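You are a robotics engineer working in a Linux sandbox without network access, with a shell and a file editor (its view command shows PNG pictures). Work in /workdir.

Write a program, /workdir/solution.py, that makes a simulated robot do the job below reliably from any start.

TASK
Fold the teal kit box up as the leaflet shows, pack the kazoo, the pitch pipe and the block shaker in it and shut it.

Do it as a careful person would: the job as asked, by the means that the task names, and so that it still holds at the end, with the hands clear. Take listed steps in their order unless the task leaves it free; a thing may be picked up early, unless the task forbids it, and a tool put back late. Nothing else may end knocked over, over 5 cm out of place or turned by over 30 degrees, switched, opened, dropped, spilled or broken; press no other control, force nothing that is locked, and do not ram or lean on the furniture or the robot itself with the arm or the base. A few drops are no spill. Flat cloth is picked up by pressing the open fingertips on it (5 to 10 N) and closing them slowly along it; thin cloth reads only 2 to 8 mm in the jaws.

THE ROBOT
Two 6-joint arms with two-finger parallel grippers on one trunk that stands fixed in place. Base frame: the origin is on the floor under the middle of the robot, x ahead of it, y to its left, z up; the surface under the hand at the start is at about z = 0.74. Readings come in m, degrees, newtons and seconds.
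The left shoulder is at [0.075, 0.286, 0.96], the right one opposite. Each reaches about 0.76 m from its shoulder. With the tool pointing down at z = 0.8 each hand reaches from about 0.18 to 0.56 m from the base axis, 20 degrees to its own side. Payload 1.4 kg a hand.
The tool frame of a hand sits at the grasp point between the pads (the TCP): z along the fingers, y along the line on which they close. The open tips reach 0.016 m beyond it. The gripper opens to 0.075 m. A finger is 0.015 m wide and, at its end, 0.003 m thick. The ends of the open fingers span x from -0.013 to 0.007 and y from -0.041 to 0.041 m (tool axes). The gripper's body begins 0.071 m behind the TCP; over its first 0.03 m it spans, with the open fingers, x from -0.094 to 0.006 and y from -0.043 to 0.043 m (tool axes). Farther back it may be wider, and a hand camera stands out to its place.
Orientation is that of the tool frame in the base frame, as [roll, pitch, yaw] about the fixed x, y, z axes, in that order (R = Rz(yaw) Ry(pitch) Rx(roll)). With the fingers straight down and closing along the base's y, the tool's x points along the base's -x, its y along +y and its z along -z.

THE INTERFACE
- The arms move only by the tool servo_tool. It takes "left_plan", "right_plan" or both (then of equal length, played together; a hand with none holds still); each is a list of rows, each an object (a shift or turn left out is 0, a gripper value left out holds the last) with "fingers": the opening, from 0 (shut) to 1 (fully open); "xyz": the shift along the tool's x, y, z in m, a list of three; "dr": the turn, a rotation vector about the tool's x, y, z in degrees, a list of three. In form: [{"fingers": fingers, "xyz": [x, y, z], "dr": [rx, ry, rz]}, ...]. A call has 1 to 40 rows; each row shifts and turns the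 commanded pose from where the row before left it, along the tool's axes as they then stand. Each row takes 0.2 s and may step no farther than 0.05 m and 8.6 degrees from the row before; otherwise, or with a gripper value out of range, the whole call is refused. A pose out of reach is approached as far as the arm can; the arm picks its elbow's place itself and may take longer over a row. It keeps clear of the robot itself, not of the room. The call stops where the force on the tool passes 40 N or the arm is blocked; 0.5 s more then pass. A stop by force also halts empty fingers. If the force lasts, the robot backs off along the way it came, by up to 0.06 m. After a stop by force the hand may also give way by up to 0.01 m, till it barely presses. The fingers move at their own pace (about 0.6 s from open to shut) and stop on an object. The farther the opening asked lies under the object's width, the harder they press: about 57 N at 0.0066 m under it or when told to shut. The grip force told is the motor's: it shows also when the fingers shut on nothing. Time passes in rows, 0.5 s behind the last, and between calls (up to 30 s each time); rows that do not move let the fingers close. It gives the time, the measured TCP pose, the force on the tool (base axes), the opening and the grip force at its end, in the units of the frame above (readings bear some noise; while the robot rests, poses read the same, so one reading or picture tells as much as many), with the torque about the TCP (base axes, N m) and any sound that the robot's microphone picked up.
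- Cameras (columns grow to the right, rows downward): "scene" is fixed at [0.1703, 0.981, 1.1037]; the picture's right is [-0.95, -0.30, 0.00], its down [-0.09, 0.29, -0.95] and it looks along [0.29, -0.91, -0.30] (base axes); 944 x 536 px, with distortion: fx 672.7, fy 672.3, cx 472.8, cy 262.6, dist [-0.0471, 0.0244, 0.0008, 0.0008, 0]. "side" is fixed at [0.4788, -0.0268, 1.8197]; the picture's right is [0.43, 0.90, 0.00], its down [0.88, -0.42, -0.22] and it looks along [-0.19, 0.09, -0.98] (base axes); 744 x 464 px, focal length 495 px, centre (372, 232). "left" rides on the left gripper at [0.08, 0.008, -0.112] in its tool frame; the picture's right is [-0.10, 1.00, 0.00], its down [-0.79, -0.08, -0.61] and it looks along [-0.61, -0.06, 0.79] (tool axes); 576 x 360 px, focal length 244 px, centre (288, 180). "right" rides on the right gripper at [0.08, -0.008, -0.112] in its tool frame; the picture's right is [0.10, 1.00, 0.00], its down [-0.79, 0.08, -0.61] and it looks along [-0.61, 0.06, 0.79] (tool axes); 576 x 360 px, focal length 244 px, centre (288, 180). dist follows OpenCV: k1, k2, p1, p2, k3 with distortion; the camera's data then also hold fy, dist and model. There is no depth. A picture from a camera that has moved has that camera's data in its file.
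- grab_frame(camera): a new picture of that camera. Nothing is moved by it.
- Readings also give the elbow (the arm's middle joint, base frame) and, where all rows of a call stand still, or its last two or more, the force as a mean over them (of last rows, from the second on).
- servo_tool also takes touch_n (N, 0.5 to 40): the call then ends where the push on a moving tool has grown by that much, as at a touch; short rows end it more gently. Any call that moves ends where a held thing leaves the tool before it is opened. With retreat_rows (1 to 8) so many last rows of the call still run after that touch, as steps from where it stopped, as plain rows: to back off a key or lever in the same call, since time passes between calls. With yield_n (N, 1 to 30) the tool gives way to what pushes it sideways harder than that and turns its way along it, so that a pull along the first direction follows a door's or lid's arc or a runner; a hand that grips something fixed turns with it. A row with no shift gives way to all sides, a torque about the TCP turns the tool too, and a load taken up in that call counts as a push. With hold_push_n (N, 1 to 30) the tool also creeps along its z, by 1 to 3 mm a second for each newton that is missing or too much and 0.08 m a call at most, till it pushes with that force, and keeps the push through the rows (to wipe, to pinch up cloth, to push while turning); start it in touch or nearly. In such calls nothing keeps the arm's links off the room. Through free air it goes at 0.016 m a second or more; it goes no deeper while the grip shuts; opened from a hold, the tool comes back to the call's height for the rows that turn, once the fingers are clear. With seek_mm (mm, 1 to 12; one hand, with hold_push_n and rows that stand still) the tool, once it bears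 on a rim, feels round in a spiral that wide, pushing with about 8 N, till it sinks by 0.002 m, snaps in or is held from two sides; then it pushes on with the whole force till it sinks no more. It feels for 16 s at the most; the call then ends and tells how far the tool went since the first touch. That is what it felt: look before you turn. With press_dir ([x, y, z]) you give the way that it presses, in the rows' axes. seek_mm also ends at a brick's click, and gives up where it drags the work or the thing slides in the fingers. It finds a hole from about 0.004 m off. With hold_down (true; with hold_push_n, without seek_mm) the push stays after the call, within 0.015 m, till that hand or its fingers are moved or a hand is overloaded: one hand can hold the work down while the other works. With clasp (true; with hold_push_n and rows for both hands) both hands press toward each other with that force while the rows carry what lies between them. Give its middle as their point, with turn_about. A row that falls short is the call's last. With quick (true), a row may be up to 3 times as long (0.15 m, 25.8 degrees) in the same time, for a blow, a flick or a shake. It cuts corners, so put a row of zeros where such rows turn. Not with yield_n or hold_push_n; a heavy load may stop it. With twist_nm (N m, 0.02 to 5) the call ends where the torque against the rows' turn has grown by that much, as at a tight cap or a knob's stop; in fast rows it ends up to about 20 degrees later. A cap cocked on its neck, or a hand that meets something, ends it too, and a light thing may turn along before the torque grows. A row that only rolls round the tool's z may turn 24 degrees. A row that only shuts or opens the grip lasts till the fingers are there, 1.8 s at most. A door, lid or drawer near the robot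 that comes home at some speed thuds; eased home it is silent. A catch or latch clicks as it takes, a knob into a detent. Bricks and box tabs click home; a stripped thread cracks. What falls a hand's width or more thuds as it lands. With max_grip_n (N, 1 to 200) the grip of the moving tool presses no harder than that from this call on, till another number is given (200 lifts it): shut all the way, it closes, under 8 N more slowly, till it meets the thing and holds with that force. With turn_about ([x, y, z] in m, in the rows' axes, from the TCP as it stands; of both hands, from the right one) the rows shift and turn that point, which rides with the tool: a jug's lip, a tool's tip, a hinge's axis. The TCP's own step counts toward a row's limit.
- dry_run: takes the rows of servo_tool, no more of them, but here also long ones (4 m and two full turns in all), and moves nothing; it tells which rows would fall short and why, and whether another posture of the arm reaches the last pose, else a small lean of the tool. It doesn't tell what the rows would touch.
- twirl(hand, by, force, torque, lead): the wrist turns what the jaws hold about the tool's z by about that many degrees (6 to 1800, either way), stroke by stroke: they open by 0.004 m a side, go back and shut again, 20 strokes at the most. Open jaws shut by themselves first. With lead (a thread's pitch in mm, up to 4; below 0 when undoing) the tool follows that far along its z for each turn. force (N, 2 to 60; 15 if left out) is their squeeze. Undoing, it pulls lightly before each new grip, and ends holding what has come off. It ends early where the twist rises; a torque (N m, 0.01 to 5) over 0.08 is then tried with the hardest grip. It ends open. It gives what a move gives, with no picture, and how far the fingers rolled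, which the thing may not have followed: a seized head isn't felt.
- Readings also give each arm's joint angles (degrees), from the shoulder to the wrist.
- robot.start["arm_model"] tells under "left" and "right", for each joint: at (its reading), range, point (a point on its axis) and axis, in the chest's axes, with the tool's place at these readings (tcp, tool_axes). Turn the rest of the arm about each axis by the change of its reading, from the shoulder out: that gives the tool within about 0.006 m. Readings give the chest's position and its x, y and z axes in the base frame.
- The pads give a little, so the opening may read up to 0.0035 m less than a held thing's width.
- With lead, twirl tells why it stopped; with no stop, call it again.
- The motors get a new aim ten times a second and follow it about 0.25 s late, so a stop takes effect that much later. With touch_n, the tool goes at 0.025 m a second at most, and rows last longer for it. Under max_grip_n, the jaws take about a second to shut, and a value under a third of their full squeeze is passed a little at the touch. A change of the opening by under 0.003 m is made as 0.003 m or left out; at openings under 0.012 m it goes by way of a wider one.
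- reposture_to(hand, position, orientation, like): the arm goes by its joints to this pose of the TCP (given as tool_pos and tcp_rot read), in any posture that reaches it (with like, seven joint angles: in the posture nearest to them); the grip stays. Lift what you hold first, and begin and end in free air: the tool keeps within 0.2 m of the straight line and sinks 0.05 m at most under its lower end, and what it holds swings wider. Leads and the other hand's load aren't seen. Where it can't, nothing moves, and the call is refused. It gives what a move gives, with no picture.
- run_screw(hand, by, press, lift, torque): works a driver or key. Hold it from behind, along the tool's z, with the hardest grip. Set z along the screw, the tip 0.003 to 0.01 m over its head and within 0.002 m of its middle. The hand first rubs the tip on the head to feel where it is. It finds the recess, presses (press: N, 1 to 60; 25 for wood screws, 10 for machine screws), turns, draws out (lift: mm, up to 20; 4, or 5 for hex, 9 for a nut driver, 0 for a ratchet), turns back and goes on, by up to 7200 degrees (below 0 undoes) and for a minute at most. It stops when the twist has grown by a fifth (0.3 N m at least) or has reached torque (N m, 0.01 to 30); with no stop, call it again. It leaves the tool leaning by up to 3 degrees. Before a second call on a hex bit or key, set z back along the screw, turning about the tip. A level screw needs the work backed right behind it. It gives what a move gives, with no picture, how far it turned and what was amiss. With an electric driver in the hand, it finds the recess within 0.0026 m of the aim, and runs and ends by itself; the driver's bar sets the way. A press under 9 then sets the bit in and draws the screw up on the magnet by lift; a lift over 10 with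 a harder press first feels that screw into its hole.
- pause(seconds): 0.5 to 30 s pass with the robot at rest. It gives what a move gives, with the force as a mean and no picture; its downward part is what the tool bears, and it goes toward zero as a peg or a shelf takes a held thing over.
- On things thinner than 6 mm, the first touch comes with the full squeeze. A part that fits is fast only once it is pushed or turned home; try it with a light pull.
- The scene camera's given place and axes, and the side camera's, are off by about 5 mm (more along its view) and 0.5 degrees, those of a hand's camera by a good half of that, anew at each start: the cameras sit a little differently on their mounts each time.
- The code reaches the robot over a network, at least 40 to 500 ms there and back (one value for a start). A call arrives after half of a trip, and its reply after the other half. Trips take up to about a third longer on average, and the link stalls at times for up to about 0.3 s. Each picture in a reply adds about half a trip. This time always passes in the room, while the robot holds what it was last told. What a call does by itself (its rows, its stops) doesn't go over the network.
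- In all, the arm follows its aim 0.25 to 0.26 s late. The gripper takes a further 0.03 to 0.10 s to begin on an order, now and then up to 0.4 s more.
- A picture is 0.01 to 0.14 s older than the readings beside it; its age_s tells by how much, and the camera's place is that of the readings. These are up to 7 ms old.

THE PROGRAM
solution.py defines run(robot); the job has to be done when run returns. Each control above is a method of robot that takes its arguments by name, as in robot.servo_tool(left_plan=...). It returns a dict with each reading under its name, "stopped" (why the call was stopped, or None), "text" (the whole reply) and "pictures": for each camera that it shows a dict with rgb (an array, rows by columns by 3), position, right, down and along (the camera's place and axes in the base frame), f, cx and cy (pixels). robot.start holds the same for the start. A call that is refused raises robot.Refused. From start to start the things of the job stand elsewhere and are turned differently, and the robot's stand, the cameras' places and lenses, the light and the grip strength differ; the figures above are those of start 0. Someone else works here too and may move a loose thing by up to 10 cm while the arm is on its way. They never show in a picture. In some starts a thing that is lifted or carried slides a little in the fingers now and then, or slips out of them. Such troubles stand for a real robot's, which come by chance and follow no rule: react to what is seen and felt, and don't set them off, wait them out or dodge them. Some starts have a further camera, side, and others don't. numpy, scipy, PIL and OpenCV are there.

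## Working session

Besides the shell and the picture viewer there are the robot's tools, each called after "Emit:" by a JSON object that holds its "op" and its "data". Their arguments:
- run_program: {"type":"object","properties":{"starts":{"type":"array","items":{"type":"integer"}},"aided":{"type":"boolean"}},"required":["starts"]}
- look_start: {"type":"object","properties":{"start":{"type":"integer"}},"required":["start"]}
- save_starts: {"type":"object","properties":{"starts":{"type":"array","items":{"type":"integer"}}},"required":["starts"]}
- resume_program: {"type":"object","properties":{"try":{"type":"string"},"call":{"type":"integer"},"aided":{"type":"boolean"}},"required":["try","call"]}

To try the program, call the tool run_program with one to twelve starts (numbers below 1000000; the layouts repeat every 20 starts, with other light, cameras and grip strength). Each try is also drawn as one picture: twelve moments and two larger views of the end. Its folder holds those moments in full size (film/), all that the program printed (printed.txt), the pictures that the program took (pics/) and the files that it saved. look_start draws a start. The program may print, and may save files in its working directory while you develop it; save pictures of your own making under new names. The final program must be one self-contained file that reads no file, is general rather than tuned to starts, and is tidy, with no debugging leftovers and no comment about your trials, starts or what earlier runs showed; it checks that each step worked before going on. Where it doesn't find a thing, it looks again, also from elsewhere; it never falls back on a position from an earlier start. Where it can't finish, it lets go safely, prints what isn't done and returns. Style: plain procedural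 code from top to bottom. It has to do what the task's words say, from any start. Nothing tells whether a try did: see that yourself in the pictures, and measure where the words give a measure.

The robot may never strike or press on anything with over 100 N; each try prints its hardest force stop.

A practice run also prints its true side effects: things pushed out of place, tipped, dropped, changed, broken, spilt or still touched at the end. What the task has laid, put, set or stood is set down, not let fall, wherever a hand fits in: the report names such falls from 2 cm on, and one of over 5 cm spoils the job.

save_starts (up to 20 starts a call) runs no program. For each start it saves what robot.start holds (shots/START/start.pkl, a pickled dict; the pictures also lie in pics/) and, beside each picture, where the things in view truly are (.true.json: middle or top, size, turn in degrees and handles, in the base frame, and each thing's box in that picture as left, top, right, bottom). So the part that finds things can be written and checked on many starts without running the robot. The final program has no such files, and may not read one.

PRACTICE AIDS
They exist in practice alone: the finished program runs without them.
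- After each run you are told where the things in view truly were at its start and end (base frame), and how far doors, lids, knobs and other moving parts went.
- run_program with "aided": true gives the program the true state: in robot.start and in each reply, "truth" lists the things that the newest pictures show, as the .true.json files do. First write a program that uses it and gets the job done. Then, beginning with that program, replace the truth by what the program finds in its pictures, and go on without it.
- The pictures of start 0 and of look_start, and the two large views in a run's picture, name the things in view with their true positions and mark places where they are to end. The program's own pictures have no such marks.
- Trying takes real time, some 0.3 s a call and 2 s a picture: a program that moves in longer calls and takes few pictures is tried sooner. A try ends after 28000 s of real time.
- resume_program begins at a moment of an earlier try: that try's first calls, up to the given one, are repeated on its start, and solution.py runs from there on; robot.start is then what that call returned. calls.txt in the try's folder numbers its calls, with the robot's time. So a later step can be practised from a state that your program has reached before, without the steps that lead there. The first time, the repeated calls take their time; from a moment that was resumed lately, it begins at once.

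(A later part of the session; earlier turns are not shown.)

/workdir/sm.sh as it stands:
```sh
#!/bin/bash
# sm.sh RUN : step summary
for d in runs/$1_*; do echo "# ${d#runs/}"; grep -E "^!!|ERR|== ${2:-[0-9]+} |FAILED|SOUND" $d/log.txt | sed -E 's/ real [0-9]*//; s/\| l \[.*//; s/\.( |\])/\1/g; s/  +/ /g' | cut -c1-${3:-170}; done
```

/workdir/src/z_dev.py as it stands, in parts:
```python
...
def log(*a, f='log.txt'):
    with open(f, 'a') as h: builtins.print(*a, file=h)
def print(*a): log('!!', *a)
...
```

Emit:
{"op": "run_program", "data": {"starts": [13,14,15,17,18,19,1,4,9,11], "aided": true}}

```text
start 13: the program ran to its end; ended at 1035 s after 370 calls; force stops 1, the hardest at 42 N; side effects: none; picture: runs/098_start13/film.png
truly, at the start (base frame, m): teal kit box middle [0.365, 0.103, 0.741], turned -3.0 degrees; kazoo middle [0.323, -0.196, 0.753], turned 91.0 degrees; teal kit box inside top [0.365, 0.104, 0.743], turned -3.0 degrees; pitch pipe middle [0.555, -0.205, 0.749], turned 166.0 degrees; block shaker middle [0.412, -0.341, 0.755], turned -123.0 degrees; teal kit box left side middle [0.261, 0.108, 0.741], turned to 0.0 degrees (shut 90.0, open 0.0); teal kit box front wall middle [0.359, -0.007, 0.741], turned to -0.0 degrees (shut 90.0, open 0.0); teal kit box left front ear middle [0.255, -0.003, 0.741], turned to -0.0 degrees (shut 90.0, open 0.0); teal kit box wall top middle [0.357, -0.032, 0.741], turned to -0.0 degrees (shut 90.0, open 0.0); teal kit box inner wall middle [0.356, -0.058, 0.741], turned to 0.0 degrees (shut 90.0, open 0.0); teal kit box back wall middle [0.371, 0.212, 0.741], turned to -0.0 degrees (shut 90.0, open 0.0); teal kit box right side middle [0.469, 0.097, 0.741], turned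 to 0.0 degrees (shut 90.0, open 0.0); teal kit box left back ear middle [0.267, 0.217, 0.741], turned to 0.0 degrees (shut 90.0, open 0.0); teal kit box right front ear middle [0.462, -0.015, 0.741], turned to -0.0 degrees (shut 90.0, open 0.0); teal kit box right back ear middle [0.475, 0.205, 0.741], turned to 0.0 degrees (shut 90.0, open 0.0); leaflet middle [0.61, 0.089, 0.873], turned -91.0 degrees
truly, at the end (base frame, m): teal kit box middle [0.347, 0.064, 0.742], turned -2.0 degrees; kazoo middle [0.323, -0.196, 0.753], turned 91.0 degrees; teal kit box inside top [0.347, 0.066, 0.743], turned -2.0 degrees; pitch pipe middle [0.555, -0.205, 0.749], turned 166.0 degrees; block shaker middle [0.412, -0.341, 0.755], turned -123.0 degrees; teal kit box lid flap middle [0.356, 0.377, 0.742], turned to 0.0 degrees (shut 90.0, open 0.0); yellow patch lead middle [0.345, -0.557, 0.743]; blue patch lead middle [0.265, -0.557, 0.743]; teal kit box left lid wing middle [0.259, 0.283, 0.742], turned to 0.1 degrees (shut 90.0, open 0.0); teal kit box lid middle [0.353, 0.277, 0.741], turned to 0.0 degrees (shut 90.0, open 0.0); red patch lead middle [0.425, -0.557, 0.743]; teal kit box right lid wing middle [0.447, 0.278, 0.742], turned to 0.7 degrees (shut 90.0, open 0.0); yellow patch lead middle [0.505, -0.557, 0.743]; yellow patch plug middle [0.325, -0.662, 0.747], turned 171.0 degrees; blue patch plug middle [0.285, -0.662, 0.747], turned 12.0 degrees; yellow patch plug middle [0.365, -0.662, 0.747], turned 14.0 degrees
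truly, parts that move: teal kit box left side turns from 90 (shut) to 0 (open) degrees: 0 at the start, 0 to 134.5 on the way, 80.2 at the end; teal kit box front wall turns from 90 (shut) to 0 (open) degrees: -0 at the start, -0.1 to 90.7 on the way, 52 at the end; teal kit box left front ear turns from 90 (shut) to 0 (open) degrees: -0 at the start, -0.6 to 139.8 on the way, 83.2 at the end; teal kit box wall top turns from 90 (shut) to 0 (open) degrees: -0 at the start, -1.8 to 39.9 on the way, 15.7 at the end; teal kit box inner wall turns from 90 (shut) to 0 (open) degrees: 0 at the start, 0 to 140.9 on the way, 81.4 at the end; teal kit box back wall turns from 90 (shut) to 0 (open) degrees: -0 at the start, -0.1 to 1.7 on the way, -0 at the end; teal kit box right side turns from 90 (shut) to 0 (open) degrees: 0 at the start, 0 to 126.5 on the way, 75.3 at the end; teal kit box left back ear turns from 90 (shut) to 0 (open) degrees: 0 at the start, -0.6 to 142.6 on the way, 84.2 at the end

start 14: the program ran to its end; ended at 1343 s after 494 calls; force stops 1, the hardest at 40 N; side effects: none; picture: runs/098_start14/film.png
truly, at the start (base frame, m): teal kit box middle [0.4, 0.243, 0.741], turned 4.0 degrees; kazoo middle [0.466, -0.213, 0.753], turned 8.0 degrees; teal kit box inside top [0.4, 0.245, 0.743], turned 4.0 degrees; pitch pipe middle [0.467, -0.03, 0.749], turned -28.0 degrees; block shaker middle [0.332, -0.147, 0.755], turned -2.0 degrees; blue patch plug middle [0.345, -0.512, 0.747], turned 111.0 degrees; blue patch plug middle [0.385, -0.512, 0.747], turned 12.0 degrees; blue patch lead middle [0.365, -0.407, 0.743]; yellow patch plug middle [0.425, -0.512, 0.747], turned 171.0 degrees; yellow patch lead middle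 [0.445, -0.407, 0.743]; yellow patch plug middle [0.465, -0.512, 0.747], turned 14.0 degrees; red patch plug middle [0.505, -0.512, 0.747], turned 128.0 degrees; teal kit box left side middle [0.296, 0.236, 0.741], turned to 0.0 degrees (shut 90.0, open 0.0); red patch lead middle [0.525, -0.407, 0.743]; teal kit box left front ear middle [0.304, 0.124, 0.741], turned to -0.0 degrees (shut 90.0, open 0.0); red patch plug middle [0.545, -0.512, 0.747], turned 130.0 degrees
truly, at the end (base frame, m): teal kit box middle [0.296, 0.05, 0.742], turned -3.0 degrees; kazoo middle [0.475, -0.21, 0.753], turned 8.0 degrees; teal kit box inside top [0.296, 0.052, 0.743], turned -3.0 degrees; pitch pipe middle [0.399, -0.23, 0.758], turned -57.0 degrees; block shaker middle [0.332, -0.147, 0.755], turned -2.0 degrees; blue patch plug middle [0.385, -0.512, 0.747], turned 12.0 degrees; blue patch lead middle [0.365, -0.407, 0.743]; blue patch plug middle [0.345, -0.512, 0.747], turned 111.0 degrees; yellow patch plug middle [0.425, -0.512, 0.747], turned 171.0 degrees; yellow patch lead middle [0.445, -0.407, 0.743]; yellow patch plug middle [0.465, -0.512, 0.747], turned 14.0 degrees; teal kit box lid flap middle [0.314, 0.362, 0.742], turned to 0.1 degrees (shut 90.0, open 0.0); red patch plug middle [0.505, -0.512, 0.747], turned 128.0 degrees; red patch lead middle [0.525, -0.407, 0.743]; red patch plug middle [0.545, -0.512, 0.747], turned 130.0 degrees; teal kit box lid middle [0.308, 0.263, 0.741], turned to 0.0 degrees (shut 90.0, open 0.0)
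truly, parts that move: teal kit box left side turns from 90 (shut) to 0 (open) degrees: 0 at the start, 0 to 134.4 on the way, 80.2 at the end; teal kit box left front ear turns from 90 (shut) to 0 (open) degrees: -0 at the start, -8.3 to 148.3 on the way, 88.5 at the end; teal kit box front wall turns from 90 (shut) to 0 (open) degrees: -0 at the start, -0.7 to 90.7 on the way, 52 at the end; teal kit box left back ear turns from 90 (shut) to 0 (open) degrees: 0 at the start, -0.5 to 149.7 on the way, 88.3 at the end; teal kit box wall top turns from 90 (shut) to 0 (open) degrees: -0 at the start, -1.8 to 57.3 on the way, 19.4 at the end; teal kit box back wall turns from 90 (shut) to 0 (open) degrees: -0 at the start, -0.1 to 1.8 on the way, -0 at the end; teal kit box right back ear turns from 90 (shut) to 0 (open) degrees: 0 at the start, 0 to 132.6 on the way, 77.5 at the end; teal kit box right side turns from 90 (shut) to 0 (open) degrees: 0 at the start, 0 to 126.6 on the way, 75.3 at the end

start 15: the program ran to its end; ended at 3030 s after 1139 calls; force stops 1, the hardest at 40 N; side effects: none; picture: runs/098_start15/film.png
truly, at the start (base frame, m): teal kit box middle [0.326, 0.117, 0.741], turned 20.0 degrees; kazoo middle [0.452, -0.233, 0.753], turned 64.0 degrees; teal kit box inside top [0.326, 0.119, 0.743], turned 20.0 degrees; pitch pipe middle [0.243, -0.27, 0.749], turned 179.0 degrees; block shaker middle [0.248, -0.138, 0.755], turned -145.0 degrees; teal kit box left side middle [0.228, 0.082, 0.741], turned to 0.0 degrees (shut 90.0, open 0.0); teal kit box left front ear middle [0.266, -0.023, 0.741], turned to -0.0 degrees (shut 90.0, open 0.0); teal kit box left back ear middle [0.192, 0.184, 0.741], turned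 to 0.0 degrees (shut 90.0, open 0.0); teal kit box front wall middle [0.363, 0.014, 0.741], turned to -0.0 degrees (shut 90.0, open 0.0); teal kit box back wall middle [0.29, 0.22, 0.741], turned to -0.0 degrees (shut 90.0, open 0.0); teal kit box wall top middle [0.372, -0.01, 0.741], turned to -0.0 degrees (shut 90.0, open 0.0); teal kit box right side middle [0.425, 0.152, 0.741], turned to 0.0 degrees (shut 90.0, open 0.0); teal kit box inner wall middle [0.381, -0.034, 0.741], turned to 0.0 degrees (shut 90.0, open 0.0); teal kit box right front ear middle [0.462, 0.047, 0.741], turned to -0.0 degrees (shut 90.0, open 0.0); teal kit box right back ear middle [0.388, 0.254, 0.741], turned to 0.0 degrees (shut 90.0, open 0.0); teal kit box left lid wing middle [0.165, 0.289, 0.741], turned to 0.0 degrees (shut 90.0, open 0.0)
truly, at the end (base frame, m): teal kit box middle [0.381, 0.011, 0.741], turned -8.0 degrees; kazoo middle [0.343, 0.019, 0.756], turned 82.0 degrees; teal kit box inside top [0.381, 0.012, 0.743], turned -8.0 degrees; pitch pipe middle [0.401, -0.031, 0.752], turned 157.0 degrees; block shaker middle [0.412, 0.041, 0.758], turned -98.0 degrees; yellow patch lead middle [0.345, -0.507, 0.743]; blue patch lead middle [0.265, -0.507, 0.743]; red patch lead middle [0.425, -0.507, 0.743]; yellow patch plug middle [0.325, -0.612, 0.747], turned 171.0 degrees; blue patch plug middle [0.285, -0.612, 0.747], turned 12.0 degrees; yellow patch plug middle [0.365, -0.612, 0.747], turned 14.0 degrees; blue patch plug middle [0.245, -0.612, 0.747], turned 111.0 degrees; red patch plug middle [0.405, -0.612, 0.747], turned 128.0 degrees; yellow patch lead middle [0.505, -0.507, 0.743]; red patch plug middle [0.445, -0.612, 0.747], turned 130.0 degrees; teal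 kit box lid middle [0.395, 0.106, 0.855], turned to 53.5 degrees (shut 90.0, open 0.0)
truly, parts that move: teal kit box left side turns from 90 (shut) to 0 (open) degrees: 0 at the start, 0 to 131.7 on the way, 88.8 at the end; teal kit box left front ear turns from 90 (shut) to 0 (open) degrees: -0 at the start, -0 to 144.1 on the way, 89.6 at the end; teal kit box left back ear turns from 90 (shut) to 0 (open) degrees: 0 at the start, -0.3 to 142.4 on the way, 85.8 at the end; teal kit box front wall turns from 90 (shut) to 0 (open) degrees: -0 at the start, -0.1 to 90.6 on the way, 89.5 at the end; teal kit box back wall turns from 90 (shut) to 0 (open) degrees: -0 at the start, -0.1 to 90.6 on the way, 83.8 at the end; teal kit box wall top turns from 90 (shut) to 0 (open) degrees: -0 at the start, -1.8 to 80.2 on the way, 79.4 at the end; teal kit box right side turns from 90 (shut) to 0 (open) degrees: 0 at the start, 0 to 126.1 on the way, 88.8 at the end; teal kit box inner wall turns from 90 (shut) to 0 (open) degrees: 0 at the start, 0 to 123.6 on the way, 99.6 at the end

start 17: the program ran to its end; ended at 1948 s after 710 calls; force stops 0; side effects: none; picture: runs/098_start17/film.png
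truly, at the start (base frame, m): teal kit box middle [0.33, 0.119, 0.741], turned -16.0 degrees; kazoo middle [0.412, -0.3, 0.753], turned 136.0 degrees; teal kit box inside top [0.33, 0.12, 0.743], turned -16.0 degrees; pitch pipe middle [0.351, -0.132, 0.749], turned -118.0 degrees; block shaker middle [0.535, -0.151, 0.755], turned -61.0 degrees; teal kit box front wall middle [0.299, 0.014, 0.741], turned to -0.0 degrees (shut 90.0, open 0.0); teal kit box wall top middle [0.292, -0.011, 0.741], turned to -0.0 degrees (shut 90.0, open 0.0); teal kit box right side middle [0.43, 0.09, 0.741], turned to 0.0 degrees (shut 90.0, open 0.0); teal kit box right front ear middle [0.399, -0.017, 0.741], turned to -0.0 degrees (shut 90.0, open 0.0); teal kit box left side middle [0.23, 0.148, 0.741], turned to 0.0 degrees (shut 90.0, open 0.0); teal kit box inner wall middle [0.285, -0.035, 0.741], turned to 0.0 degrees (shut 90.0, open 0.0); teal kit box left front ear middle [0.199, 0.04, 0.741], turned to -0.0 degrees (shut 90.0, open 0.0); teal kit box back wall middle [0.36, 0.224, 0.741], turned to -0.0 degrees (shut 90.0, open 0.0); teal kit box right back ear middle [0.46, 0.194, 0.741], turned to 0.0 degrees (shut 90.0, open 0.0); teal kit box left back ear middle [0.26, 0.252, 0.741], turned to 0.0 degrees (shut 90.0, open 0.0); leaflet middle [0.611, 0.128, 0.873], turned -91.0 degrees
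truly, at the end (base frame, m): teal kit box middle [0.382, 0.043, 0.741], turned -4.0 degrees; kazoo middle [0.342, 0.053, 0.756], turned -94.0 degrees; teal kit box inside top [0.382, 0.045, 0.743], turned -4.0 degrees; pitch pipe middle [0.402, 0.007, 0.752], turned -61.0 degrees; block shaker middle [0.407, 0.078, 0.758], turned 86.0 degrees; yellow patch lead middle [0.345, -0.507, 0.743]; blue patch lead middle [0.265, -0.507, 0.743]; red patch lead middle [0.425, -0.507, 0.743]; yellow patch plug middle [0.325, -0.612, 0.747], turned 171.0 degrees; blue patch plug middle [0.285, -0.612, 0.747], turned 12.0 degrees; yellow patch plug middle [0.365, -0.612, 0.747], turned 14.0 degrees; blue patch plug middle [0.245, -0.612, 0.747], turned 111.0 degrees; red patch plug middle [0.405, -0.612, 0.747], turned 128.0 degrees; yellow patch lead middle [0.505, -0.507, 0.743]; red patch plug middle [0.445, -0.612, 0.747], turned 130.0 degrees; yellow patch plug middle [0.485, -0.612, 0.747], turned 171.0 degrees
truly, parts that move: teal kit box front wall turns from 90 (shut) to 0 (open) degrees: -0 at the start, -0.1 to 90.6 on the way, 89.4 at the end; teal kit box wall top turns from 90 (shut) to 0 (open) degrees: -0 at the start, -1.9 to 80.1 on the way, 79.8 at the end; teal kit box right side turns from 90 (shut) to 0 (open) degrees: 0 at the start, 0 to 127 on the way, 89.7 at the end; teal kit box right front ear turns from 90 (shut) to 0 (open) degrees: -0 at the start, -0 to 139.3 on the way, 89.6 at the end; teal kit box left side turns from 90 (shut) to 0 (open) degrees: 0 at the start, 0 to 130.7 on the way, 89 at the end; teal kit box inner wall turns from 90 (shut) to 0 (open) degrees: 0 at the start, 0 to 123.6 on the way, 99.2 at the end; teal kit box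 left front ear turns from 90 (shut) to 0 (open) degrees: -0 at the start, -0 to 143.6 on the way, 89.6 at the end; teal kit box back wall turns from 90 (shut) to 0 (open) degrees: -0 at the start, -0.1 to 90.7 on the way, 87 at the end

start 18: the program ran to its end; ended at 2007 s after 671 calls; force stops 0; side effects: none; picture: runs/098_start18/film.png
truly, at the start (base frame, m): teal kit box middle [0.386, 0.136, 0.741], turned 6.0 degrees; kazoo middle [0.342, -0.276, 0.753], turned 56.0 degrees; teal kit box inside top [0.386, 0.138, 0.743], turned 6.0 degrees; pitch pipe middle [0.46, -0.216, 0.749], turned 15.0 degrees; block shaker middle [0.34, -0.111, 0.755], turned 96.0 degrees; teal kit box left side middle [0.282, 0.124, 0.741], turned to 0.0 degrees (shut 90.0, open 0.0); teal kit box left front ear middle [0.295, 0.013, 0.741], turned to -0.0 degrees (shut 90.0, open 0.0); teal kit box front wall middle [0.398, 0.028, 0.741], turned to -0.0 degrees (shut 90.0, open 0.0); teal kit box left back ear middle [0.27, 0.232, 0.741], turned to 0.0 degrees (shut 90.0, open 0.0); teal kit box back wall middle [0.374, 0.245, 0.741], turned to -0.0 degrees (shut 90.0, open 0.0); teal kit box inner wall middle [0.404, -0.024, 0.741], turned to 0.0 degrees (shut 90.0, open 0.0); teal kit box wall top middle [0.401, 0.002, 0.741], turned to -0.0 degrees (shut 90.0, open 0.0); teal kit box right side middle [0.489, 0.148, 0.741], turned to 0.0 degrees (shut 90.0, open 0.0); teal kit box right front ear middle [0.502, 0.037, 0.741], turned to -0.0 degrees (shut 90.0, open 0.0); teal kit box right back ear middle [0.477, 0.256, 0.741], turned to 0.0 degrees (shut 90.0, open 0.0); teal kit box left lid wing middle [0.268, 0.34, 0.741], turned to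 0.0 degrees (shut 90.0, open 0.0)
truly, at the end (base frame, m): teal kit box middle [0.373, 0.037, 0.741], turned -4.0 degrees; kazoo middle [0.335, 0.042, 0.756], turned 86.0 degrees; teal kit box inside top [0.373, 0.039, 0.743], turned -4.0 degrees; pitch pipe middle [0.394, 0.002, 0.752], turned 90.0 degrees; block shaker middle [0.4, 0.077, 0.758], turned 86.0 degrees; blue patch lead middle [0.315, -0.457, 0.743]; yellow patch lead middle [0.395, -0.457, 0.743]; blue patch plug middle [0.295, -0.562, 0.747], turned 111.0 degrees; blue patch plug middle [0.335, -0.562, 0.747], turned 12.0 degrees; yellow patch plug middle [0.375, -0.562, 0.747], turned 171.0 degrees; yellow patch plug middle [0.415, -0.562, 0.747], turned 14.0 degrees; red patch lead middle [0.475, -0.457, 0.743]; red patch plug middle [0.455, -0.562, 0.747], turned 128.0 degrees; red patch plug middle [0.495, -0.562, 0.747], turned 130.0 degrees; yellow patch lead middle [0.555, -0.457, 0.743]; yellow patch plug middle [0.535, -0.562, 0.747], turned 171.0 degrees
truly, parts that move: teal kit box left side turns from 90 (shut) to 0 (open) degrees: 0 at the start, 0 to 129.6 on the way, 89 at the end; teal kit box left front ear turns from 90 (shut) to 0 (open) degrees: -0 at the start, -0 to 140.9 on the way, 89.6 at the end; teal kit box front wall turns from 90 (shut) to 0 (open) degrees: -0 at the start, -0.1 to 90.6 on the way, 89.4 at the end; teal kit box left back ear turns from 90 (shut) to 0 (open) degrees: 0 at the start, 0 to 147.2 on the way, 89.4 at the end; teal kit box back wall turns from 90 (shut) to 0 (open) degrees: -0 at the start, -0.1 to 90.6 on the way, 87.1 at the end; teal kit box inner wall turns from 90 (shut) to 0 (open) degrees: 0 at the start, 0 to 124.6 on the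 way, 98.1 at the end; teal kit box wall top turns from 90 (shut) to 0 (open) degrees: -0 at the start, -1.9 to 81.9 on the way, 80.9 at the end; teal kit box right side turns from 90 (shut) to 0 (open) degrees: 0 at the start, 0 to 126.8 on the way, 89.3 at the end

start 19: the program ran to its end; ended at 1621 s after 601 calls; force stops 0; side effects: none; picture: runs/098_start19/film.png
truly, at the start (base frame, m): teal kit box middle [0.486, 0.101, 0.741], turned -1.0 degrees; kazoo middle [0.383, -0.263, 0.753], turned 102.0 degrees; teal kit box inside top [0.486, 0.103, 0.743], turned -1.0 degrees; pitch pipe middle [0.653, -0.277, 0.749], turned 177.0 degrees; block shaker middle [0.598, -0.159, 0.755], turned 72.0 degrees; teal kit box left side middle [0.382, 0.104, 0.741], turned to 0.0 degrees (shut 90.0, open 0.0); teal kit box left front ear middle [0.379, -0.008, 0.741], turned to -0.0 degrees (shut 90.0, open 0.0); teal kit box left back ear middle [0.384, 0.212, 0.741], turned to 0.0 degrees (shut 90.0, open 0.0); teal kit box front wall middle [0.483, -0.008, 0.741], turned to -0.0 degrees (shut 90.0, open 0.0); teal kit box inner wall middle [0.482, -0.06, 0.741], turned to 0.0 degrees (shut 90.0, open 0.0); teal kit box wall top middle [0.483, -0.034, 0.741], turned to -0.0 degrees (shut 90.0, open 0.0); teal kit box back wall middle [0.488, 0.21, 0.741], turned to -0.0 degrees (shut 90.0, open 0.0); teal kit box left lid wing middle [0.397, 0.319, 0.741], turned to 0.0 degrees (shut 90.0, open 0.0); teal kit box right side middle [0.59, 0.099, 0.741], turned to 0.0 degrees (shut 90.0, open 0.0); teal kit box right front ear middle [0.587, -0.013, 0.741], turned to -0.0 degrees (shut 90.0, open 0.0); blue patch lead middle [0.415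, -0.557, 0.743]
truly, at the end (base frame, m): teal kit box middle [0.36, 0.053, 0.741], turned -3.0 degrees; kazoo middle [0.32, 0.061, 0.756], turned -91.0 degrees; teal kit box inside top [0.361, 0.055, 0.743], turned -3.0 degrees; pitch pipe middle [0.382, 0.02, 0.752], turned -98.0 degrees; block shaker middle [0.386, 0.094, 0.758], turned 87.0 degrees; blue patch lead middle [0.415, -0.557, 0.743]; yellow patch lead middle [0.495, -0.557, 0.743]; blue patch plug middle [0.395, -0.662, 0.747], turned 111.0 degrees; teal kit box left back ear middle [0.309, 0.14, 0.764], turned to 89.3 degrees (shut 90.0, open 0.0); blue patch plug middle [0.435, -0.662, 0.747], turned 12.0 degrees; teal kit box back wall middle [0.365, 0.141, 0.764], turned to 87.1 degrees (shut 90.0, open 0.0); yellow patch plug middle [0.475, -0.662, 0.747], turned 171.0 degrees; teal kit box right back ear middle [0.421, 0.134, 0.764], turned to 89.4 degrees (shut 90.0, open 0.0); red patch lead middle [0.575, -0.557, 0.743]; yellow patch plug middle [0.515, -0.662, 0.747], turned 14.0 degrees; teal kit box lid middle [0.361, 0.06, 0.787], turned to 92.2 degrees (shut 90.0, open 0.0)
truly, parts that move: teal kit box left side turns from 90 (shut) to 0 (open) degrees: 0 at the start, 0 to 134 on the way, 89 at the end; teal kit box left front ear turns from 90 (shut) to 0 (open) degrees: -0 at the start, -0 to 142.7 on the way, 89.6 at the end; teal kit box left back ear turns from 90 (shut) to 0 (open) degrees: 0 at the start, 0 to 144.6 on the way, 89.3 at the end; teal kit box front wall turns from 90 (shut) to 0 (open) degrees: -0 at the start, -0.2 to 90.6 on the way, 89.4 at the end; teal kit box inner wall turns from 90 (shut) to 0 (open) degrees: 0 at the start, 0 to 141.1 on the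 way, 98.5 at the end; teal kit box wall top turns from 90 (shut) to 0 (open) degrees: -0 at the start, -1.5 to 81 on the way, 80.5 at the end; teal kit box back wall turns from 90 (shut) to 0 (open) degrees: -0 at the start, -0.1 to 90.6 on the way, 87.1 at the end; teal kit box left lid wing turns from 90 (shut) to 0 (open) degrees: 0 at the start, 0 to 152.1 on the way, 90.1 at the end

start 1: the program ran to its end; ended at 2350 s after 848 calls; force stops 0; side effects: none; picture: runs/098_start1/film.png
truly, at the start (base frame, m): teal kit box middle [0.292, -0.078, 0.741], turned 6.0 degrees; kazoo middle [0.223, -0.314, 0.753], turned -73.0 degrees; teal kit box inside top [0.291, -0.076, 0.743], turned 6.0 degrees; pitch pipe middle [0.32, -0.317, 0.749], turned 89.0 degrees; block shaker middle [0.429, -0.406, 0.755], turned 8.0 degrees; teal kit box back wall middle [0.28, 0.031, 0.741], turned to -0.0 degrees (shut 90.0, open 0.0); teal kit box left back ear middle [0.177, 0.02, 0.741], turned to 0.0 degrees (shut 90.0, open 0.0); teal kit box inner wall middle [0.308, -0.237, 0.741], turned to 0.0 degrees (shut 90.0, open 0.0); teal kit box right back ear middle [0.384, 0.041, 0.741], turned to 0.0 degrees (shut 90.0, open 0.0); teal kit box left side middle [0.188, -0.088, 0.741], turned to 0.0 degrees (shut 90.0, open 0.0); teal kit box wall top middle [0.306, -0.212, 0.741], turned to -0.0 degrees (shut 90.0, open 0.0); teal kit box lid middle [0.269, 0.135, 0.741], turned to 0.0 degrees (shut 90.0, open 0.0); teal kit box right side middle [0.395, -0.067, 0.741], turned to 0.0 degrees (shut 90.0, open 0.0); teal kit box front wall middle [0.303, -0.186, 0.741], turned to -0.0 degrees (shut 90.0, open 0.0); teal kit box left lid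 wing middle [0.175, 0.128, 0.741], turned to 0.0 degrees (shut 90.0, open 0.0); teal kit box left front ear middle [0.2, -0.2, 0.741], turned to -0.0 degrees (shut 90.0, open 0.0)
truly, at the end (base frame, m): teal kit box middle [0.373, 0.022, 0.741], turned -3.0 degrees; kazoo middle [0.334, 0.022, 0.756], turned 87.0 degrees; teal kit box inside top [0.373, 0.024, 0.743], turned -3.0 degrees; pitch pipe middle [0.393, -0.014, 0.752], turned 137.0 degrees; block shaker middle [0.396, 0.055, 0.758], turned 88.0 degrees; yellow patch lead middle [0.295, -0.607, 0.743]; red patch lead middle [0.375, -0.607, 0.743]; blue patch lead middle [0.215, -0.607, 0.743]; yellow patch lead middle [0.455, -0.607, 0.743]; yellow patch plug middle [0.315, -0.712, 0.747], turned 14.0 degrees; yellow patch plug middle [0.275, -0.712, 0.747], turned 171.0 degrees; red patch plug middle [0.355, -0.712, 0.747], turned 128.0 degrees; blue patch plug middle [0.235, -0.712, 0.747], turned 12.0 degrees; red patch plug middle [0.395, -0.712, 0.747], turned 130.0 degrees; teal kit box left back ear middle [0.32, 0.108, 0.764], turned to 89.3 degrees (shut 90.0, open 0.0); teal kit box back wall middle [0.377, 0.11, 0.764], turned to 87.3 degrees (shut 90.0, open 0.0)
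truly, parts that move: teal kit box back wall turns from 90 (shut) to 0 (open) degrees: -0 at the start, -0.1 to 90.6 on the way, 87.3 at the end; teal kit box left back ear turns from 90 (shut) to 0 (open) degrees: 0 at the start, -0.5 to 145.4 on the way, 89.3 at the end; teal kit box inner wall turns from 90 (shut) to 0 (open) degrees: 0 at the start, 0 to 136.2 on the way, 97.2 at the end; teal kit box right back ear turns from 90 (shut) to 0 (open) degrees: 0 at the start, -0.6 to 143.6 on the way, 89.4 at the end; teal kit box left side turns from 90 (shut) to 0 (open) degrees: 0 at the start, 0 to 134.4 on the way, 89.4 at the end; teal kit box wall top turns from 90 (shut) to 0 (open) degrees: -0 at the start, -1.6 to 82.2 on the way, 81.9 at the end; teal kit box lid turns from 90 (shut) to 0 (open) degrees: 0 at the start, 0 to 93.9 on the way, 93.9 at the end; teal kit box right side turns from 90 (shut) to 0 (open) degrees: 0 at the start, 0 to 134.5 on the way, 90.1 at the end

start 4: the program ran to its end; ended at 2033 s after 684 calls; force stops 0; side effects: none; picture: runs/098_start4/film.png
truly, at the start (base frame, m): teal kit box middle [0.391, 0.055, 0.741], turned 30.0 degrees; kazoo middle [0.284, -0.3, 0.753], turned 66.0 degrees; teal kit box inside top [0.39, 0.056, 0.743], turned 30.0 degrees; pitch pipe middle [0.558, -0.14, 0.749], turned 61.0 degrees; block shaker middle [0.508, -0.235, 0.755], turned 60.0 degrees; teal kit box left back ear middle [0.246, 0.096, 0.741], turned to 0.0 degrees (shut 90.0, open 0.0); teal kit box left side middle [0.301, 0.002, 0.741], turned to 0.0 degrees (shut 90.0, open 0.0); teal kit box back wall middle [0.335, 0.149, 0.741], turned to -0.0 degrees (shut 90.0, open 0.0); teal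 kit box left front ear middle [0.358, -0.094, 0.741], turned to -0.0 degrees (shut 90.0, open 0.0); teal kit box left lid wing middle [0.2, 0.194, 0.741], turned to 0.0 degrees (shut 90.0, open 0.0); blue patch lead middle [0.315, -0.507, 0.743]; teal kit box lid middle [0.283, 0.239, 0.741], turned to 0.0 degrees (shut 90.0, open 0.0); yellow patch lead middle [0.395, -0.507, 0.743]; teal kit box front wall middle [0.446, -0.039, 0.741], turned to -0.0 degrees (shut 90.0, open 0.0); teal kit box right back ear middle [0.425, 0.201, 0.741], turned to 0.0 degrees (shut 90.0, open 0.0); teal kit box inner wall middle [0.472, -0.084, 0.741], turned to 0.0 degrees (shut 90.0, open 0.0)
truly, at the end (base frame, m): teal kit box middle [0.376, 0.05, 0.741], turned -3.0 degrees; kazoo middle [0.336, 0.056, 0.756], turned -93.0 degrees; teal kit box inside top [0.376, 0.052, 0.743], turned -3.0 degrees; pitch pipe middle [0.396, 0.011, 0.752], turned 131.0 degrees; block shaker middle [0.402, 0.091, 0.758], turned 86.0 degrees; blue patch lead middle [0.315, -0.507, 0.743]; yellow patch lead middle [0.395, -0.507, 0.743]; red patch lead middle [0.475, -0.507, 0.743]; blue patch plug middle [0.335, -0.612, 0.747], turned 12.0 degrees; blue patch plug middle [0.295, -0.612, 0.747], turned 111.0 degrees; yellow patch plug middle [0.375, -0.612, 0.747], turned 171.0 degrees; yellow patch plug middle [0.415, -0.612, 0.747], turned 14.0 degrees; red patch plug middle [0.455, -0.612, 0.747], turned 128.0 degrees; yellow patch lead middle [0.555, -0.507, 0.743]; red patch plug middle [0.495, -0.612, 0.747], turned 130.0 degrees; teal kit box left back ear middle [0.323, 0.136, 0.764], turned to 89.3 degrees (shut 90.0, open 0.0)
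truly, parts that move: teal kit box left back ear turns from 90 (shut) to 0 (open) degrees: 0 at the start, -0.3 to 143 on the way, 89.3 at the end; teal kit box left side turns from 90 (shut) to 0 (open) degrees: 0 at the start, 0 to 134.3 on the way, 89 at the end; teal kit box back wall turns from 90 (shut) to 0 (open) degrees: -0 at the start, -0.1 to 90.6 on the way, 87.1 at the end; teal kit box left front ear turns from 90 (shut) to 0 (open) degrees: -0 at the start, -0.3 to 140.4 on the way, 89.6 at the end; teal kit box left lid wing turns from 90 (shut) to 0 (open) degrees: 0 at the start, 0 to 159.1 on the way, 94.6 at the end; teal kit box lid turns from 90 (shut) to 0 (open) degrees: 0 at the start, 0 to 92.1 on the way, 92.1 at the end; teal kit box front wall turns from 90 (shut) to 0 (open) degrees: -0 at the start, -0.1 to 90.7 on the way, 89.4 at the end; teal kit box right back ear turns from 90 (shut) to 0 (open) degrees: 0 at the start, 0 to 146.4 on the way, 89.3 at the end

start 9: the program ran to its end; ended at 2094 s after 727 calls; force stops 0; side effects: none; picture: runs/098_start9/film.png
truly, at the start (base frame, m): teal kit box middle [0.392, -0.092, 0.741], turned -8.0 degrees; kazoo middle [0.24, -0.278, 0.753], turned 141.0 degrees; teal kit box inside top [0.393, -0.09, 0.743], turned -8.0 degrees; pitch pipe middle [0.529, -0.315, 0.749], turned 5.0 degrees; block shaker middle [0.327, -0.362, 0.755], turned -92.0 degrees; teal kit box left side middle [0.289, -0.078, 0.741], turned to 0.0 degrees (shut 90.0, open 0.0); teal kit box left back ear middle [0.304, 0.03, 0.741], turned to 0.0 degrees (shut 90.0, open 0.0); teal kit box inner wall middle [0.371, -0.251, 0.741], turned to 0.0 degrees (shut 90.0, open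 0.0); teal kit box wall top middle [0.374, -0.226, 0.741], turned to -0.0 degrees (shut 90.0, open 0.0); teal kit box left front ear middle [0.274, -0.189, 0.741], turned to -0.0 degrees (shut 90.0, open 0.0); teal kit box back wall middle [0.407, 0.016, 0.741], turned to -0.0 degrees (shut 90.0, open 0.0); teal kit box front wall middle [0.378, -0.2, 0.741], turned to -0.0 degrees (shut 90.0, open 0.0); teal kit box left lid wing middle [0.328, 0.135, 0.741], turned to 0.0 degrees (shut 90.0, open 0.0); teal kit box lid middle [0.421, 0.119, 0.741], turned to 0.0 degrees (shut 90.0, open 0.0); teal kit box right front ear middle [0.48, -0.217, 0.741], turned to -0.0 degrees (shut 90.0, open 0.0); blue patch lead middle [0.265, -0.557, 0.743]
truly, at the end (base frame, m): teal kit box middle [0.379, 0.043, 0.741], turned -4.0 degrees; kazoo middle [0.343, 0.051, 0.756], turned -93.0 degrees; teal kit box inside top [0.379, 0.045, 0.743], turned -4.0 degrees; pitch pipe middle [0.401, 0.004, 0.752], turned 95.0 degrees; block shaker middle [0.405, 0.078, 0.758], turned 87.0 degrees; yellow patch lead middle [0.345, -0.557, 0.743]; blue patch lead middle [0.265, -0.557, 0.743]; red patch lead middle [0.425, -0.557, 0.743]; yellow patch plug middle [0.325, -0.662, 0.747], turned 171.0 degrees; blue patch plug middle [0.285, -0.662, 0.747], turned 12.0 degrees; yellow patch plug middle [0.365, -0.662, 0.747], turned 14.0 degrees; yellow patch lead middle [0.505, -0.557, 0.743]; blue patch plug middle [0.245, -0.662, 0.747], turned 111.0 degrees; red patch plug middle [0.405, -0.662, 0.747], turned 128.0 degrees; red patch plug middle [0.445, -0.662, 0.747], turned 130.0 degrees; teal kit box left back ear middle [0.328, 0.13, 0.764], turned to 89.3 degrees (shut 90.0,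 open 0.0)
truly, parts that move: teal kit box left side turns from 90 (shut) to 0 (open) degrees: 0 at the start, 0 to 133.9 on the way, 89.1 at the end; teal kit box left back ear turns from 90 (shut) to 0 (open) degrees: 0 at the start, 0 to 143.1 on the way, 89.3 at the end; teal kit box inner wall turns from 90 (shut) to 0 (open) degrees: 0 at the start, 0 to 123.5 on the way, 98.3 at the end; teal kit box wall top turns from 90 (shut) to 0 (open) degrees: -0 at the start, -1.9 to 81.2 on the way, 80.7 at the end; teal kit box left front ear turns from 90 (shut) to 0 (open) degrees: -0 at the start, -0 to 146.1 on the way, 89.6 at the end; teal kit box back wall turns from 90 (shut) to 0 (open) degrees: -0 at the start, -0.1 to 90.6 on the way, 87.1 at the end; teal kit box front wall turns from 90 (shut) to 0 (open) degrees: -0 at the start, -0.1 to 90.7 on the way, 89.4 at the end; teal kit box left lid wing turns from 90 (shut) to 0 (open) degrees: 0 at the start, 0 to 154.4 on the way, 90.9 at the end

start 11: the program ran to its end; ended at 2022 s after 759 calls; force stops 0; side effects: none; picture: runs/098_start11/film.png
truly, at the start (base frame, m): teal kit box middle [0.321, 0.02, 0.741], turned -15.0 degrees; kazoo middle [0.266, -0.29, 0.753], turned -101.0 degrees; teal kit box inside top [0.322, 0.021, 0.743], turned -15.0 degrees; pitch pipe middle [0.479, -0.306, 0.749], turned 161.0 degrees; block shaker middle [0.452, -0.212, 0.755], turned -53.0 degrees; teal kit box left side middle [0.22, 0.046, 0.741], turned to 0.0 degrees (shut 90.0, open 0.0); teal kit box front wall middle [0.294, -0.086, 0.741], turned to -0.0 degrees (shut 90.0, open 0.0); teal kit box left front ear middle [0.193, -0.062, 0.741], turned to -0.0 degrees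 (shut 90.0, open 0.0); teal kit box wall top middle [0.287, -0.111, 0.741], turned to -0.0 degrees (shut 90.0, open 0.0); teal kit box back wall middle [0.349, 0.125, 0.741], turned to -0.0 degrees (shut 90.0, open 0.0); teal kit box left back ear middle [0.248, 0.151, 0.741], turned to 0.0 degrees (shut 90.0, open 0.0); teal kit box right side middle [0.422, -0.007, 0.741], turned to 0.0 degrees (shut 90.0, open 0.0); teal kit box inner wall middle [0.281, -0.136, 0.741], turned to 0.0 degrees (shut 90.0, open 0.0); teal kit box right front ear middle [0.394, -0.115, 0.741], turned to -0.0 degrees (shut 90.0, open 0.0); teal kit box right back ear middle [0.449, 0.099, 0.741], turned to 0.0 degrees (shut 90.0, open 0.0); teal kit box lid middle [0.375, 0.226, 0.741], turned to 0.0 degrees (shut 90.0, open 0.0)
truly, at the end (base frame, m): teal kit box middle [0.373, -0.054, 0.741], turned 0.0 degrees; kazoo middle [0.334, -0.053, 0.756], turned 93.0 degrees; teal kit box inside top [0.373, -0.052, 0.743], turned 0.0 degrees; pitch pipe middle [0.397, -0.085, 0.752], turned -104.0 degrees; block shaker middle [0.395, -0.009, 0.758], turned 91.0 degrees; yellow patch lead middle [0.345, -0.557, 0.743]; blue patch lead middle [0.265, -0.557, 0.743]; red patch lead middle [0.425, -0.557, 0.743]; yellow patch plug middle [0.325, -0.662, 0.747], turned 171.0 degrees; blue patch plug middle [0.285, -0.662, 0.747], turned 12.0 degrees; yellow patch lead middle [0.505, -0.557, 0.743]; yellow patch plug middle [0.365, -0.662, 0.747], turned 14.0 degrees; blue patch plug middle [0.245, -0.662, 0.747], turned 111.0 degrees; red patch plug middle [0.405, -0.662, 0.747], turned 128.0 degrees; teal kit box wall top middle [0.373, -0.137, 0.787], turned to 81.0 degrees (shut 90.0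, open 0.0); teal kit box lid flap middle [0.372, 0.067, 0.943], turned to 78.2 degrees (shut 90.0, open 0.0)
truly, parts that move: teal kit box left side turns from 90 (shut) to 0 (open) degrees: 0 at the start, 0 to 134.3 on the way, 89.8 at the end; teal kit box front wall turns from 90 (shut) to 0 (open) degrees: -0 at the start, -0.1 to 90.7 on the way, 89.4 at the end; teal kit box left front ear turns from 90 (shut) to 0 (open) degrees: -0 at the start, -0.4 to 144 on the way, 89.6 at the end; teal kit box wall top turns from 90 (shut) to 0 (open) degrees: -0 at the start, -1.6 to 81.8 on the way, 81 at the end; teal kit box back wall turns from 90 (shut) to 0 (open) degrees: -0 at the start, -0.1 to 90.7 on the way, 55.5 at the end; teal kit box left back ear turns from 90 (shut) to 0 (open) degrees: 0 at the start, -0.3 to 156.9 on the way, 90.2 at the end; teal kit box right side turns from 90 (shut) to 0 (open) degrees: 0 at the start, 0 to 127.4 on the way, 90 at the end; teal kit box inner wall turns from 90 (shut) to 0 (open) degrees: 0 at the start, 0 to 135.3 on the way, 98 at the end
```

```bash
cd /workdir; cp -r src my/src_v10; ./sm.sh 098 12 150 | grep -v "SOUND.*click" | sed -E 's/(nS|fS|nFE|fFE)(89|90) //g' | cut -c1-150; cat > pin.py <<'E'
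import re,glob,collections,sys
for f in sorted(glob.glob(f'/workdir/runs/{sys.argv[1]}_*/log.txt')):
    s=f.split('start')[1].split('/')[0]
    res=collections.defaultdict(str)
    for l in open(f):
        m=re.match(r'\s+pinch (\w+) (.*) bias',l)
        if not m or not m[2].strip(): continue
        A=[int(x) for x in re.findall(r'A(-?\d+)',m[2])]
        res[m[1]]+= ('.' if max(A)<4 else 'o' if max(A)<30 else 'X') if A[0]<12 else '+'
    print(s,' '.join(f'{k}:{v[:16]}' for k,v in res.items()))
E
python3 pin.py 098
```

```text
# 098_start1
!! Trying to shut the lid: the lid does not stay shut.
[760 2079s] FAILED | BW87 nBE89 IW97 fBE89 WT82 L94 FW89 nW89 fW93 LF86 | box [371 32 -2] 
[847 2349s] == 12 shut | BW87 nBE89 IW97 fBE89 WT82 L94 FW89 nW89 fW93 LF86 | box [373 22 -3]
!! The box is folded, packed and shut.
# 098_start11
!! Trying to shut the lid: the box does not look as it should.
[687 1920s] FAILED | FW89 WT81 BW56 nBE90 IW98 fBE87 L34 nW89 fW89 LF78 | box [373 -54 0] 
!! Trying to shut the lid: the box does not look as it should.
[708 1950s] FAILED | FW89 WT81 BW56 nBE90 IW98 fBE87 L34 nW89 fW89 LF78 | box [373 -54 0] 
!! Trying to shut the lid: the box does not look as it should.
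[729 1981s] FAILED | FW89 WT81 BW56 nBE90 IW98 fBE87 L34 nW89 fW89 LF78 | box [373 -54 0] 
!! Trying to shut the lid: the box does not look as it should.
[750 2011s] FAILED | FW89 WT81 BW56 nBE90 IW98 fBE87 L34 nW89 fW89 LF78 | box [373 -54 0] 
!! Not done: shut the lid.
# 098_start13
!! Trying to lock the inner wall: a move was cut short (stopped in row 2 (right hand): the force on the tool passed its limit at 42 N (the readings ar
[281 818s] FAILED | FW90 WT30 IW128 nBE84 fBE82 fW1 | box [353 67 -1] 
!! Trying to lock the inner wall: the inner wall does not fold down over the ears.
[307 882s] FAILED | nS92 FW69 nFE111 WT14 IW106 nBE84 fFE88 fBE82 fW1 | box [351 66 -1] 
!! Trying to lock the inner wall: the inner wall does not fold down over the ears.
[333 945s] FAILED | FW69 nFE113 WT14 IW103 nBE84 fFE88 fBE82 fW1 | box [350 64 -1] 
!! Trying to lock the inner wall: the inner wall does not fold down over the ears.
[362 1014s] FAILED | nS92 FW67 nFE112 WT16 IW105 nBE84 fFE88 fBE82 fW1 | box [349 64 -1] 
!! Not done: lock the inner wall; fold the lid's wings and flap up; square the back ears; fold the back wall up; pack the instruments; shut the lid.
# 098_start14
!! Trying to crease the inner wall: a move was cut short (stopped in row 32 (left hand): the force on the tool passed its limit at 40 N (the readings 
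[283 824s] FAILED | nS79 nFE88 nBE89 WT1 fBE78 fS76 fFE91 IW23 | box [376 121 2] 
!! Trying to lock the inner wall: the inner wall's tabs do not click into their slots.
[407 1126s] FAILED | nS88 FW90 nBE88 WT56 fBE78 IW120 | box [364 52 -2] 
!! Trying to lock the inner wall: the inner wall does not fold down over the ears.
[434 1194s] FAILED | nS92 nFE112 FW70 nBE88 WT15 fBE78 fS92 fFE117 IW104 | box [346 51 -2] 
!! Trying to lock the inner wall: the inner wall does not fold down over the ears.
[460 1257s] FAILED | nS92 nFE112 FW71 nBE88 WT10 BW2 fBE78 fS91 IW110 | box [323 52 -3] 
!! Trying to lock the inner wall: the inner wall does not fold down over the ears.
[486 1321s] FAILED | nS85 nFE117 FW69 nBE88 WT9 BW2 fBE78 fS92 IW104 | box [298 49 -3] 
!! Not done: lock the inner wall; fold the lid's wings and flap up; square the back ears; fold the back wall up; pack the instruments; shut the lid.
# 098_start15
!! Trying to lock the inner wall: a move was cut short (stopped in row 2 (left hand): the force on the tool passed its limit at 40 N (the readings are
[347 935s] FAILED | nBE84 FW89 WT80 IW99 fBE85 | box [368 45 -3] 
!! Trying to pack the instruments: a move was cut short (stopped in row 5 (right hand): the held thing left the tool; the commanded pose is now the me
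[597 1689s] FAILED | nBE85 FW89 BW37 WT80 IW99 fBE86 nW91 fW94 LF38 | box [379 39 -3] 
!! The right hand is not clear: an instrument slipped from the fingers.
!! Trying to shut the lid: the lid does not stay shut.
[877 2285s] FAILED | nBE89 FW90 BW84 WT80 IW99 fBE89 nW90 L69 fW92 LF31 | box [381 31 -5] 
!! Trying to shut the lid: the lid does not stay shut.
[1010 2674s] FAILED | nBE89 FW90 BW84 WT80 IW99 fBE89 nW90 L69 fW92 LF30 | box [381 18 -7] 
!! Trying to shut the lid: the left hand cannot reach [0.428, 0.347, 0.93].
[1116 2984s] FAILED | nBE86 FW90 BW84 WT79 IW100 fBE86 nW90 L54 fW92 LF31 | box [381 13 -9] 
!! Trying to shut the lid: the left hand cannot reach [0.426, 0.347, 0.93].
[1131 3017s] FAILED | nBE86 FW90 BW84 WT80 IW100 fBE86 nW90 L54 fW92 LF31 | box [381 11 -8] 
!! Not done: shut the lid.
# 098_start17
[709 1948s] == 12 shut | FW89 WT80 IW99 BW87 fBE89 nBE89 L92 nW93 fW92 LF87 | box [382 43 -4]
!! The box is folded, packed and shut.
# 098_start18
[670 2006s] == 12 shut | FW89 nBE89 BW87 IW98 WT81 fBE89 nW90 L92 fW94 LF87 | box [373 37 -4]
!! The box is folded, packed and shut.
# 098_start19
[600 1620s] == 12 shut | nBE89 FW89 IW98 WT80 BW87 nW90 L92 fBE89 fW90 LF87 | box [360 53 -3]
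!! The box is folded, packed and shut.
# 098_start4
!! Trying to crease the inner wall: the box has slid from its place.
[237 717s] FAILED | nBE85 nS77 nFE83 fBE85 fS75 fFE86 | box [401 122 -13] 
[683 2032s] == 12 shut | nBE89 BW87 nW95 L92 FW89 fBE89 IW99 fW94 WT80 LF87 | box [376 50 -3]
!! The box is folded, packed and shut.
# 098_start9
!! Trying to pack the instruments: the fingers missed the kazoo.
[590 1754s] FAILED | nBE85 IW98 WT81 BW38 FW89 nW92 fBE88 fW89 LF48 | box [380 41 -4] 
[726 2093s] == 12 shut | nBE89 IW98 WT81 BW87 FW89 nW91 L92 fBE89 fW89 LF87 | box [379 43 -4]
!! The box is folded, packed and shut.
1 fS:X+ nS:.X++ IW:X++ fW:X+ nW:o+++ LF:X+
11 fS:.oX+ nS:X+++ IW:X++ fW:o++ nW:o++++ LF:X+
13 fS:X++ nS:X++ IW:X++
14 fS:o++ nS:X++ IW:X+++
15 fS:oX+ nS:oX++ IW:X++ fW:o++ nW:ooooX++++ LF:X+
17 fS:oX++ nS:o+++ IW:X++ fW:o+++ nW:oX++ LF:X+
18 fS:.o++ nS:X+++ IW:X++ fW:o++ nW:oX+++ LF:X+
19 fS:X++ nS:X++ IW:X++ fW:o+ nW:o+++ LF:o+
4 fS:X++ nS:X++ IW:..X+++ fW:o++ nW:o+++++ LF:X+
9 fS:.oX+ nS:oX++ IW:X++ fW:oX+ nW:ooX++++ LF:oX+
```

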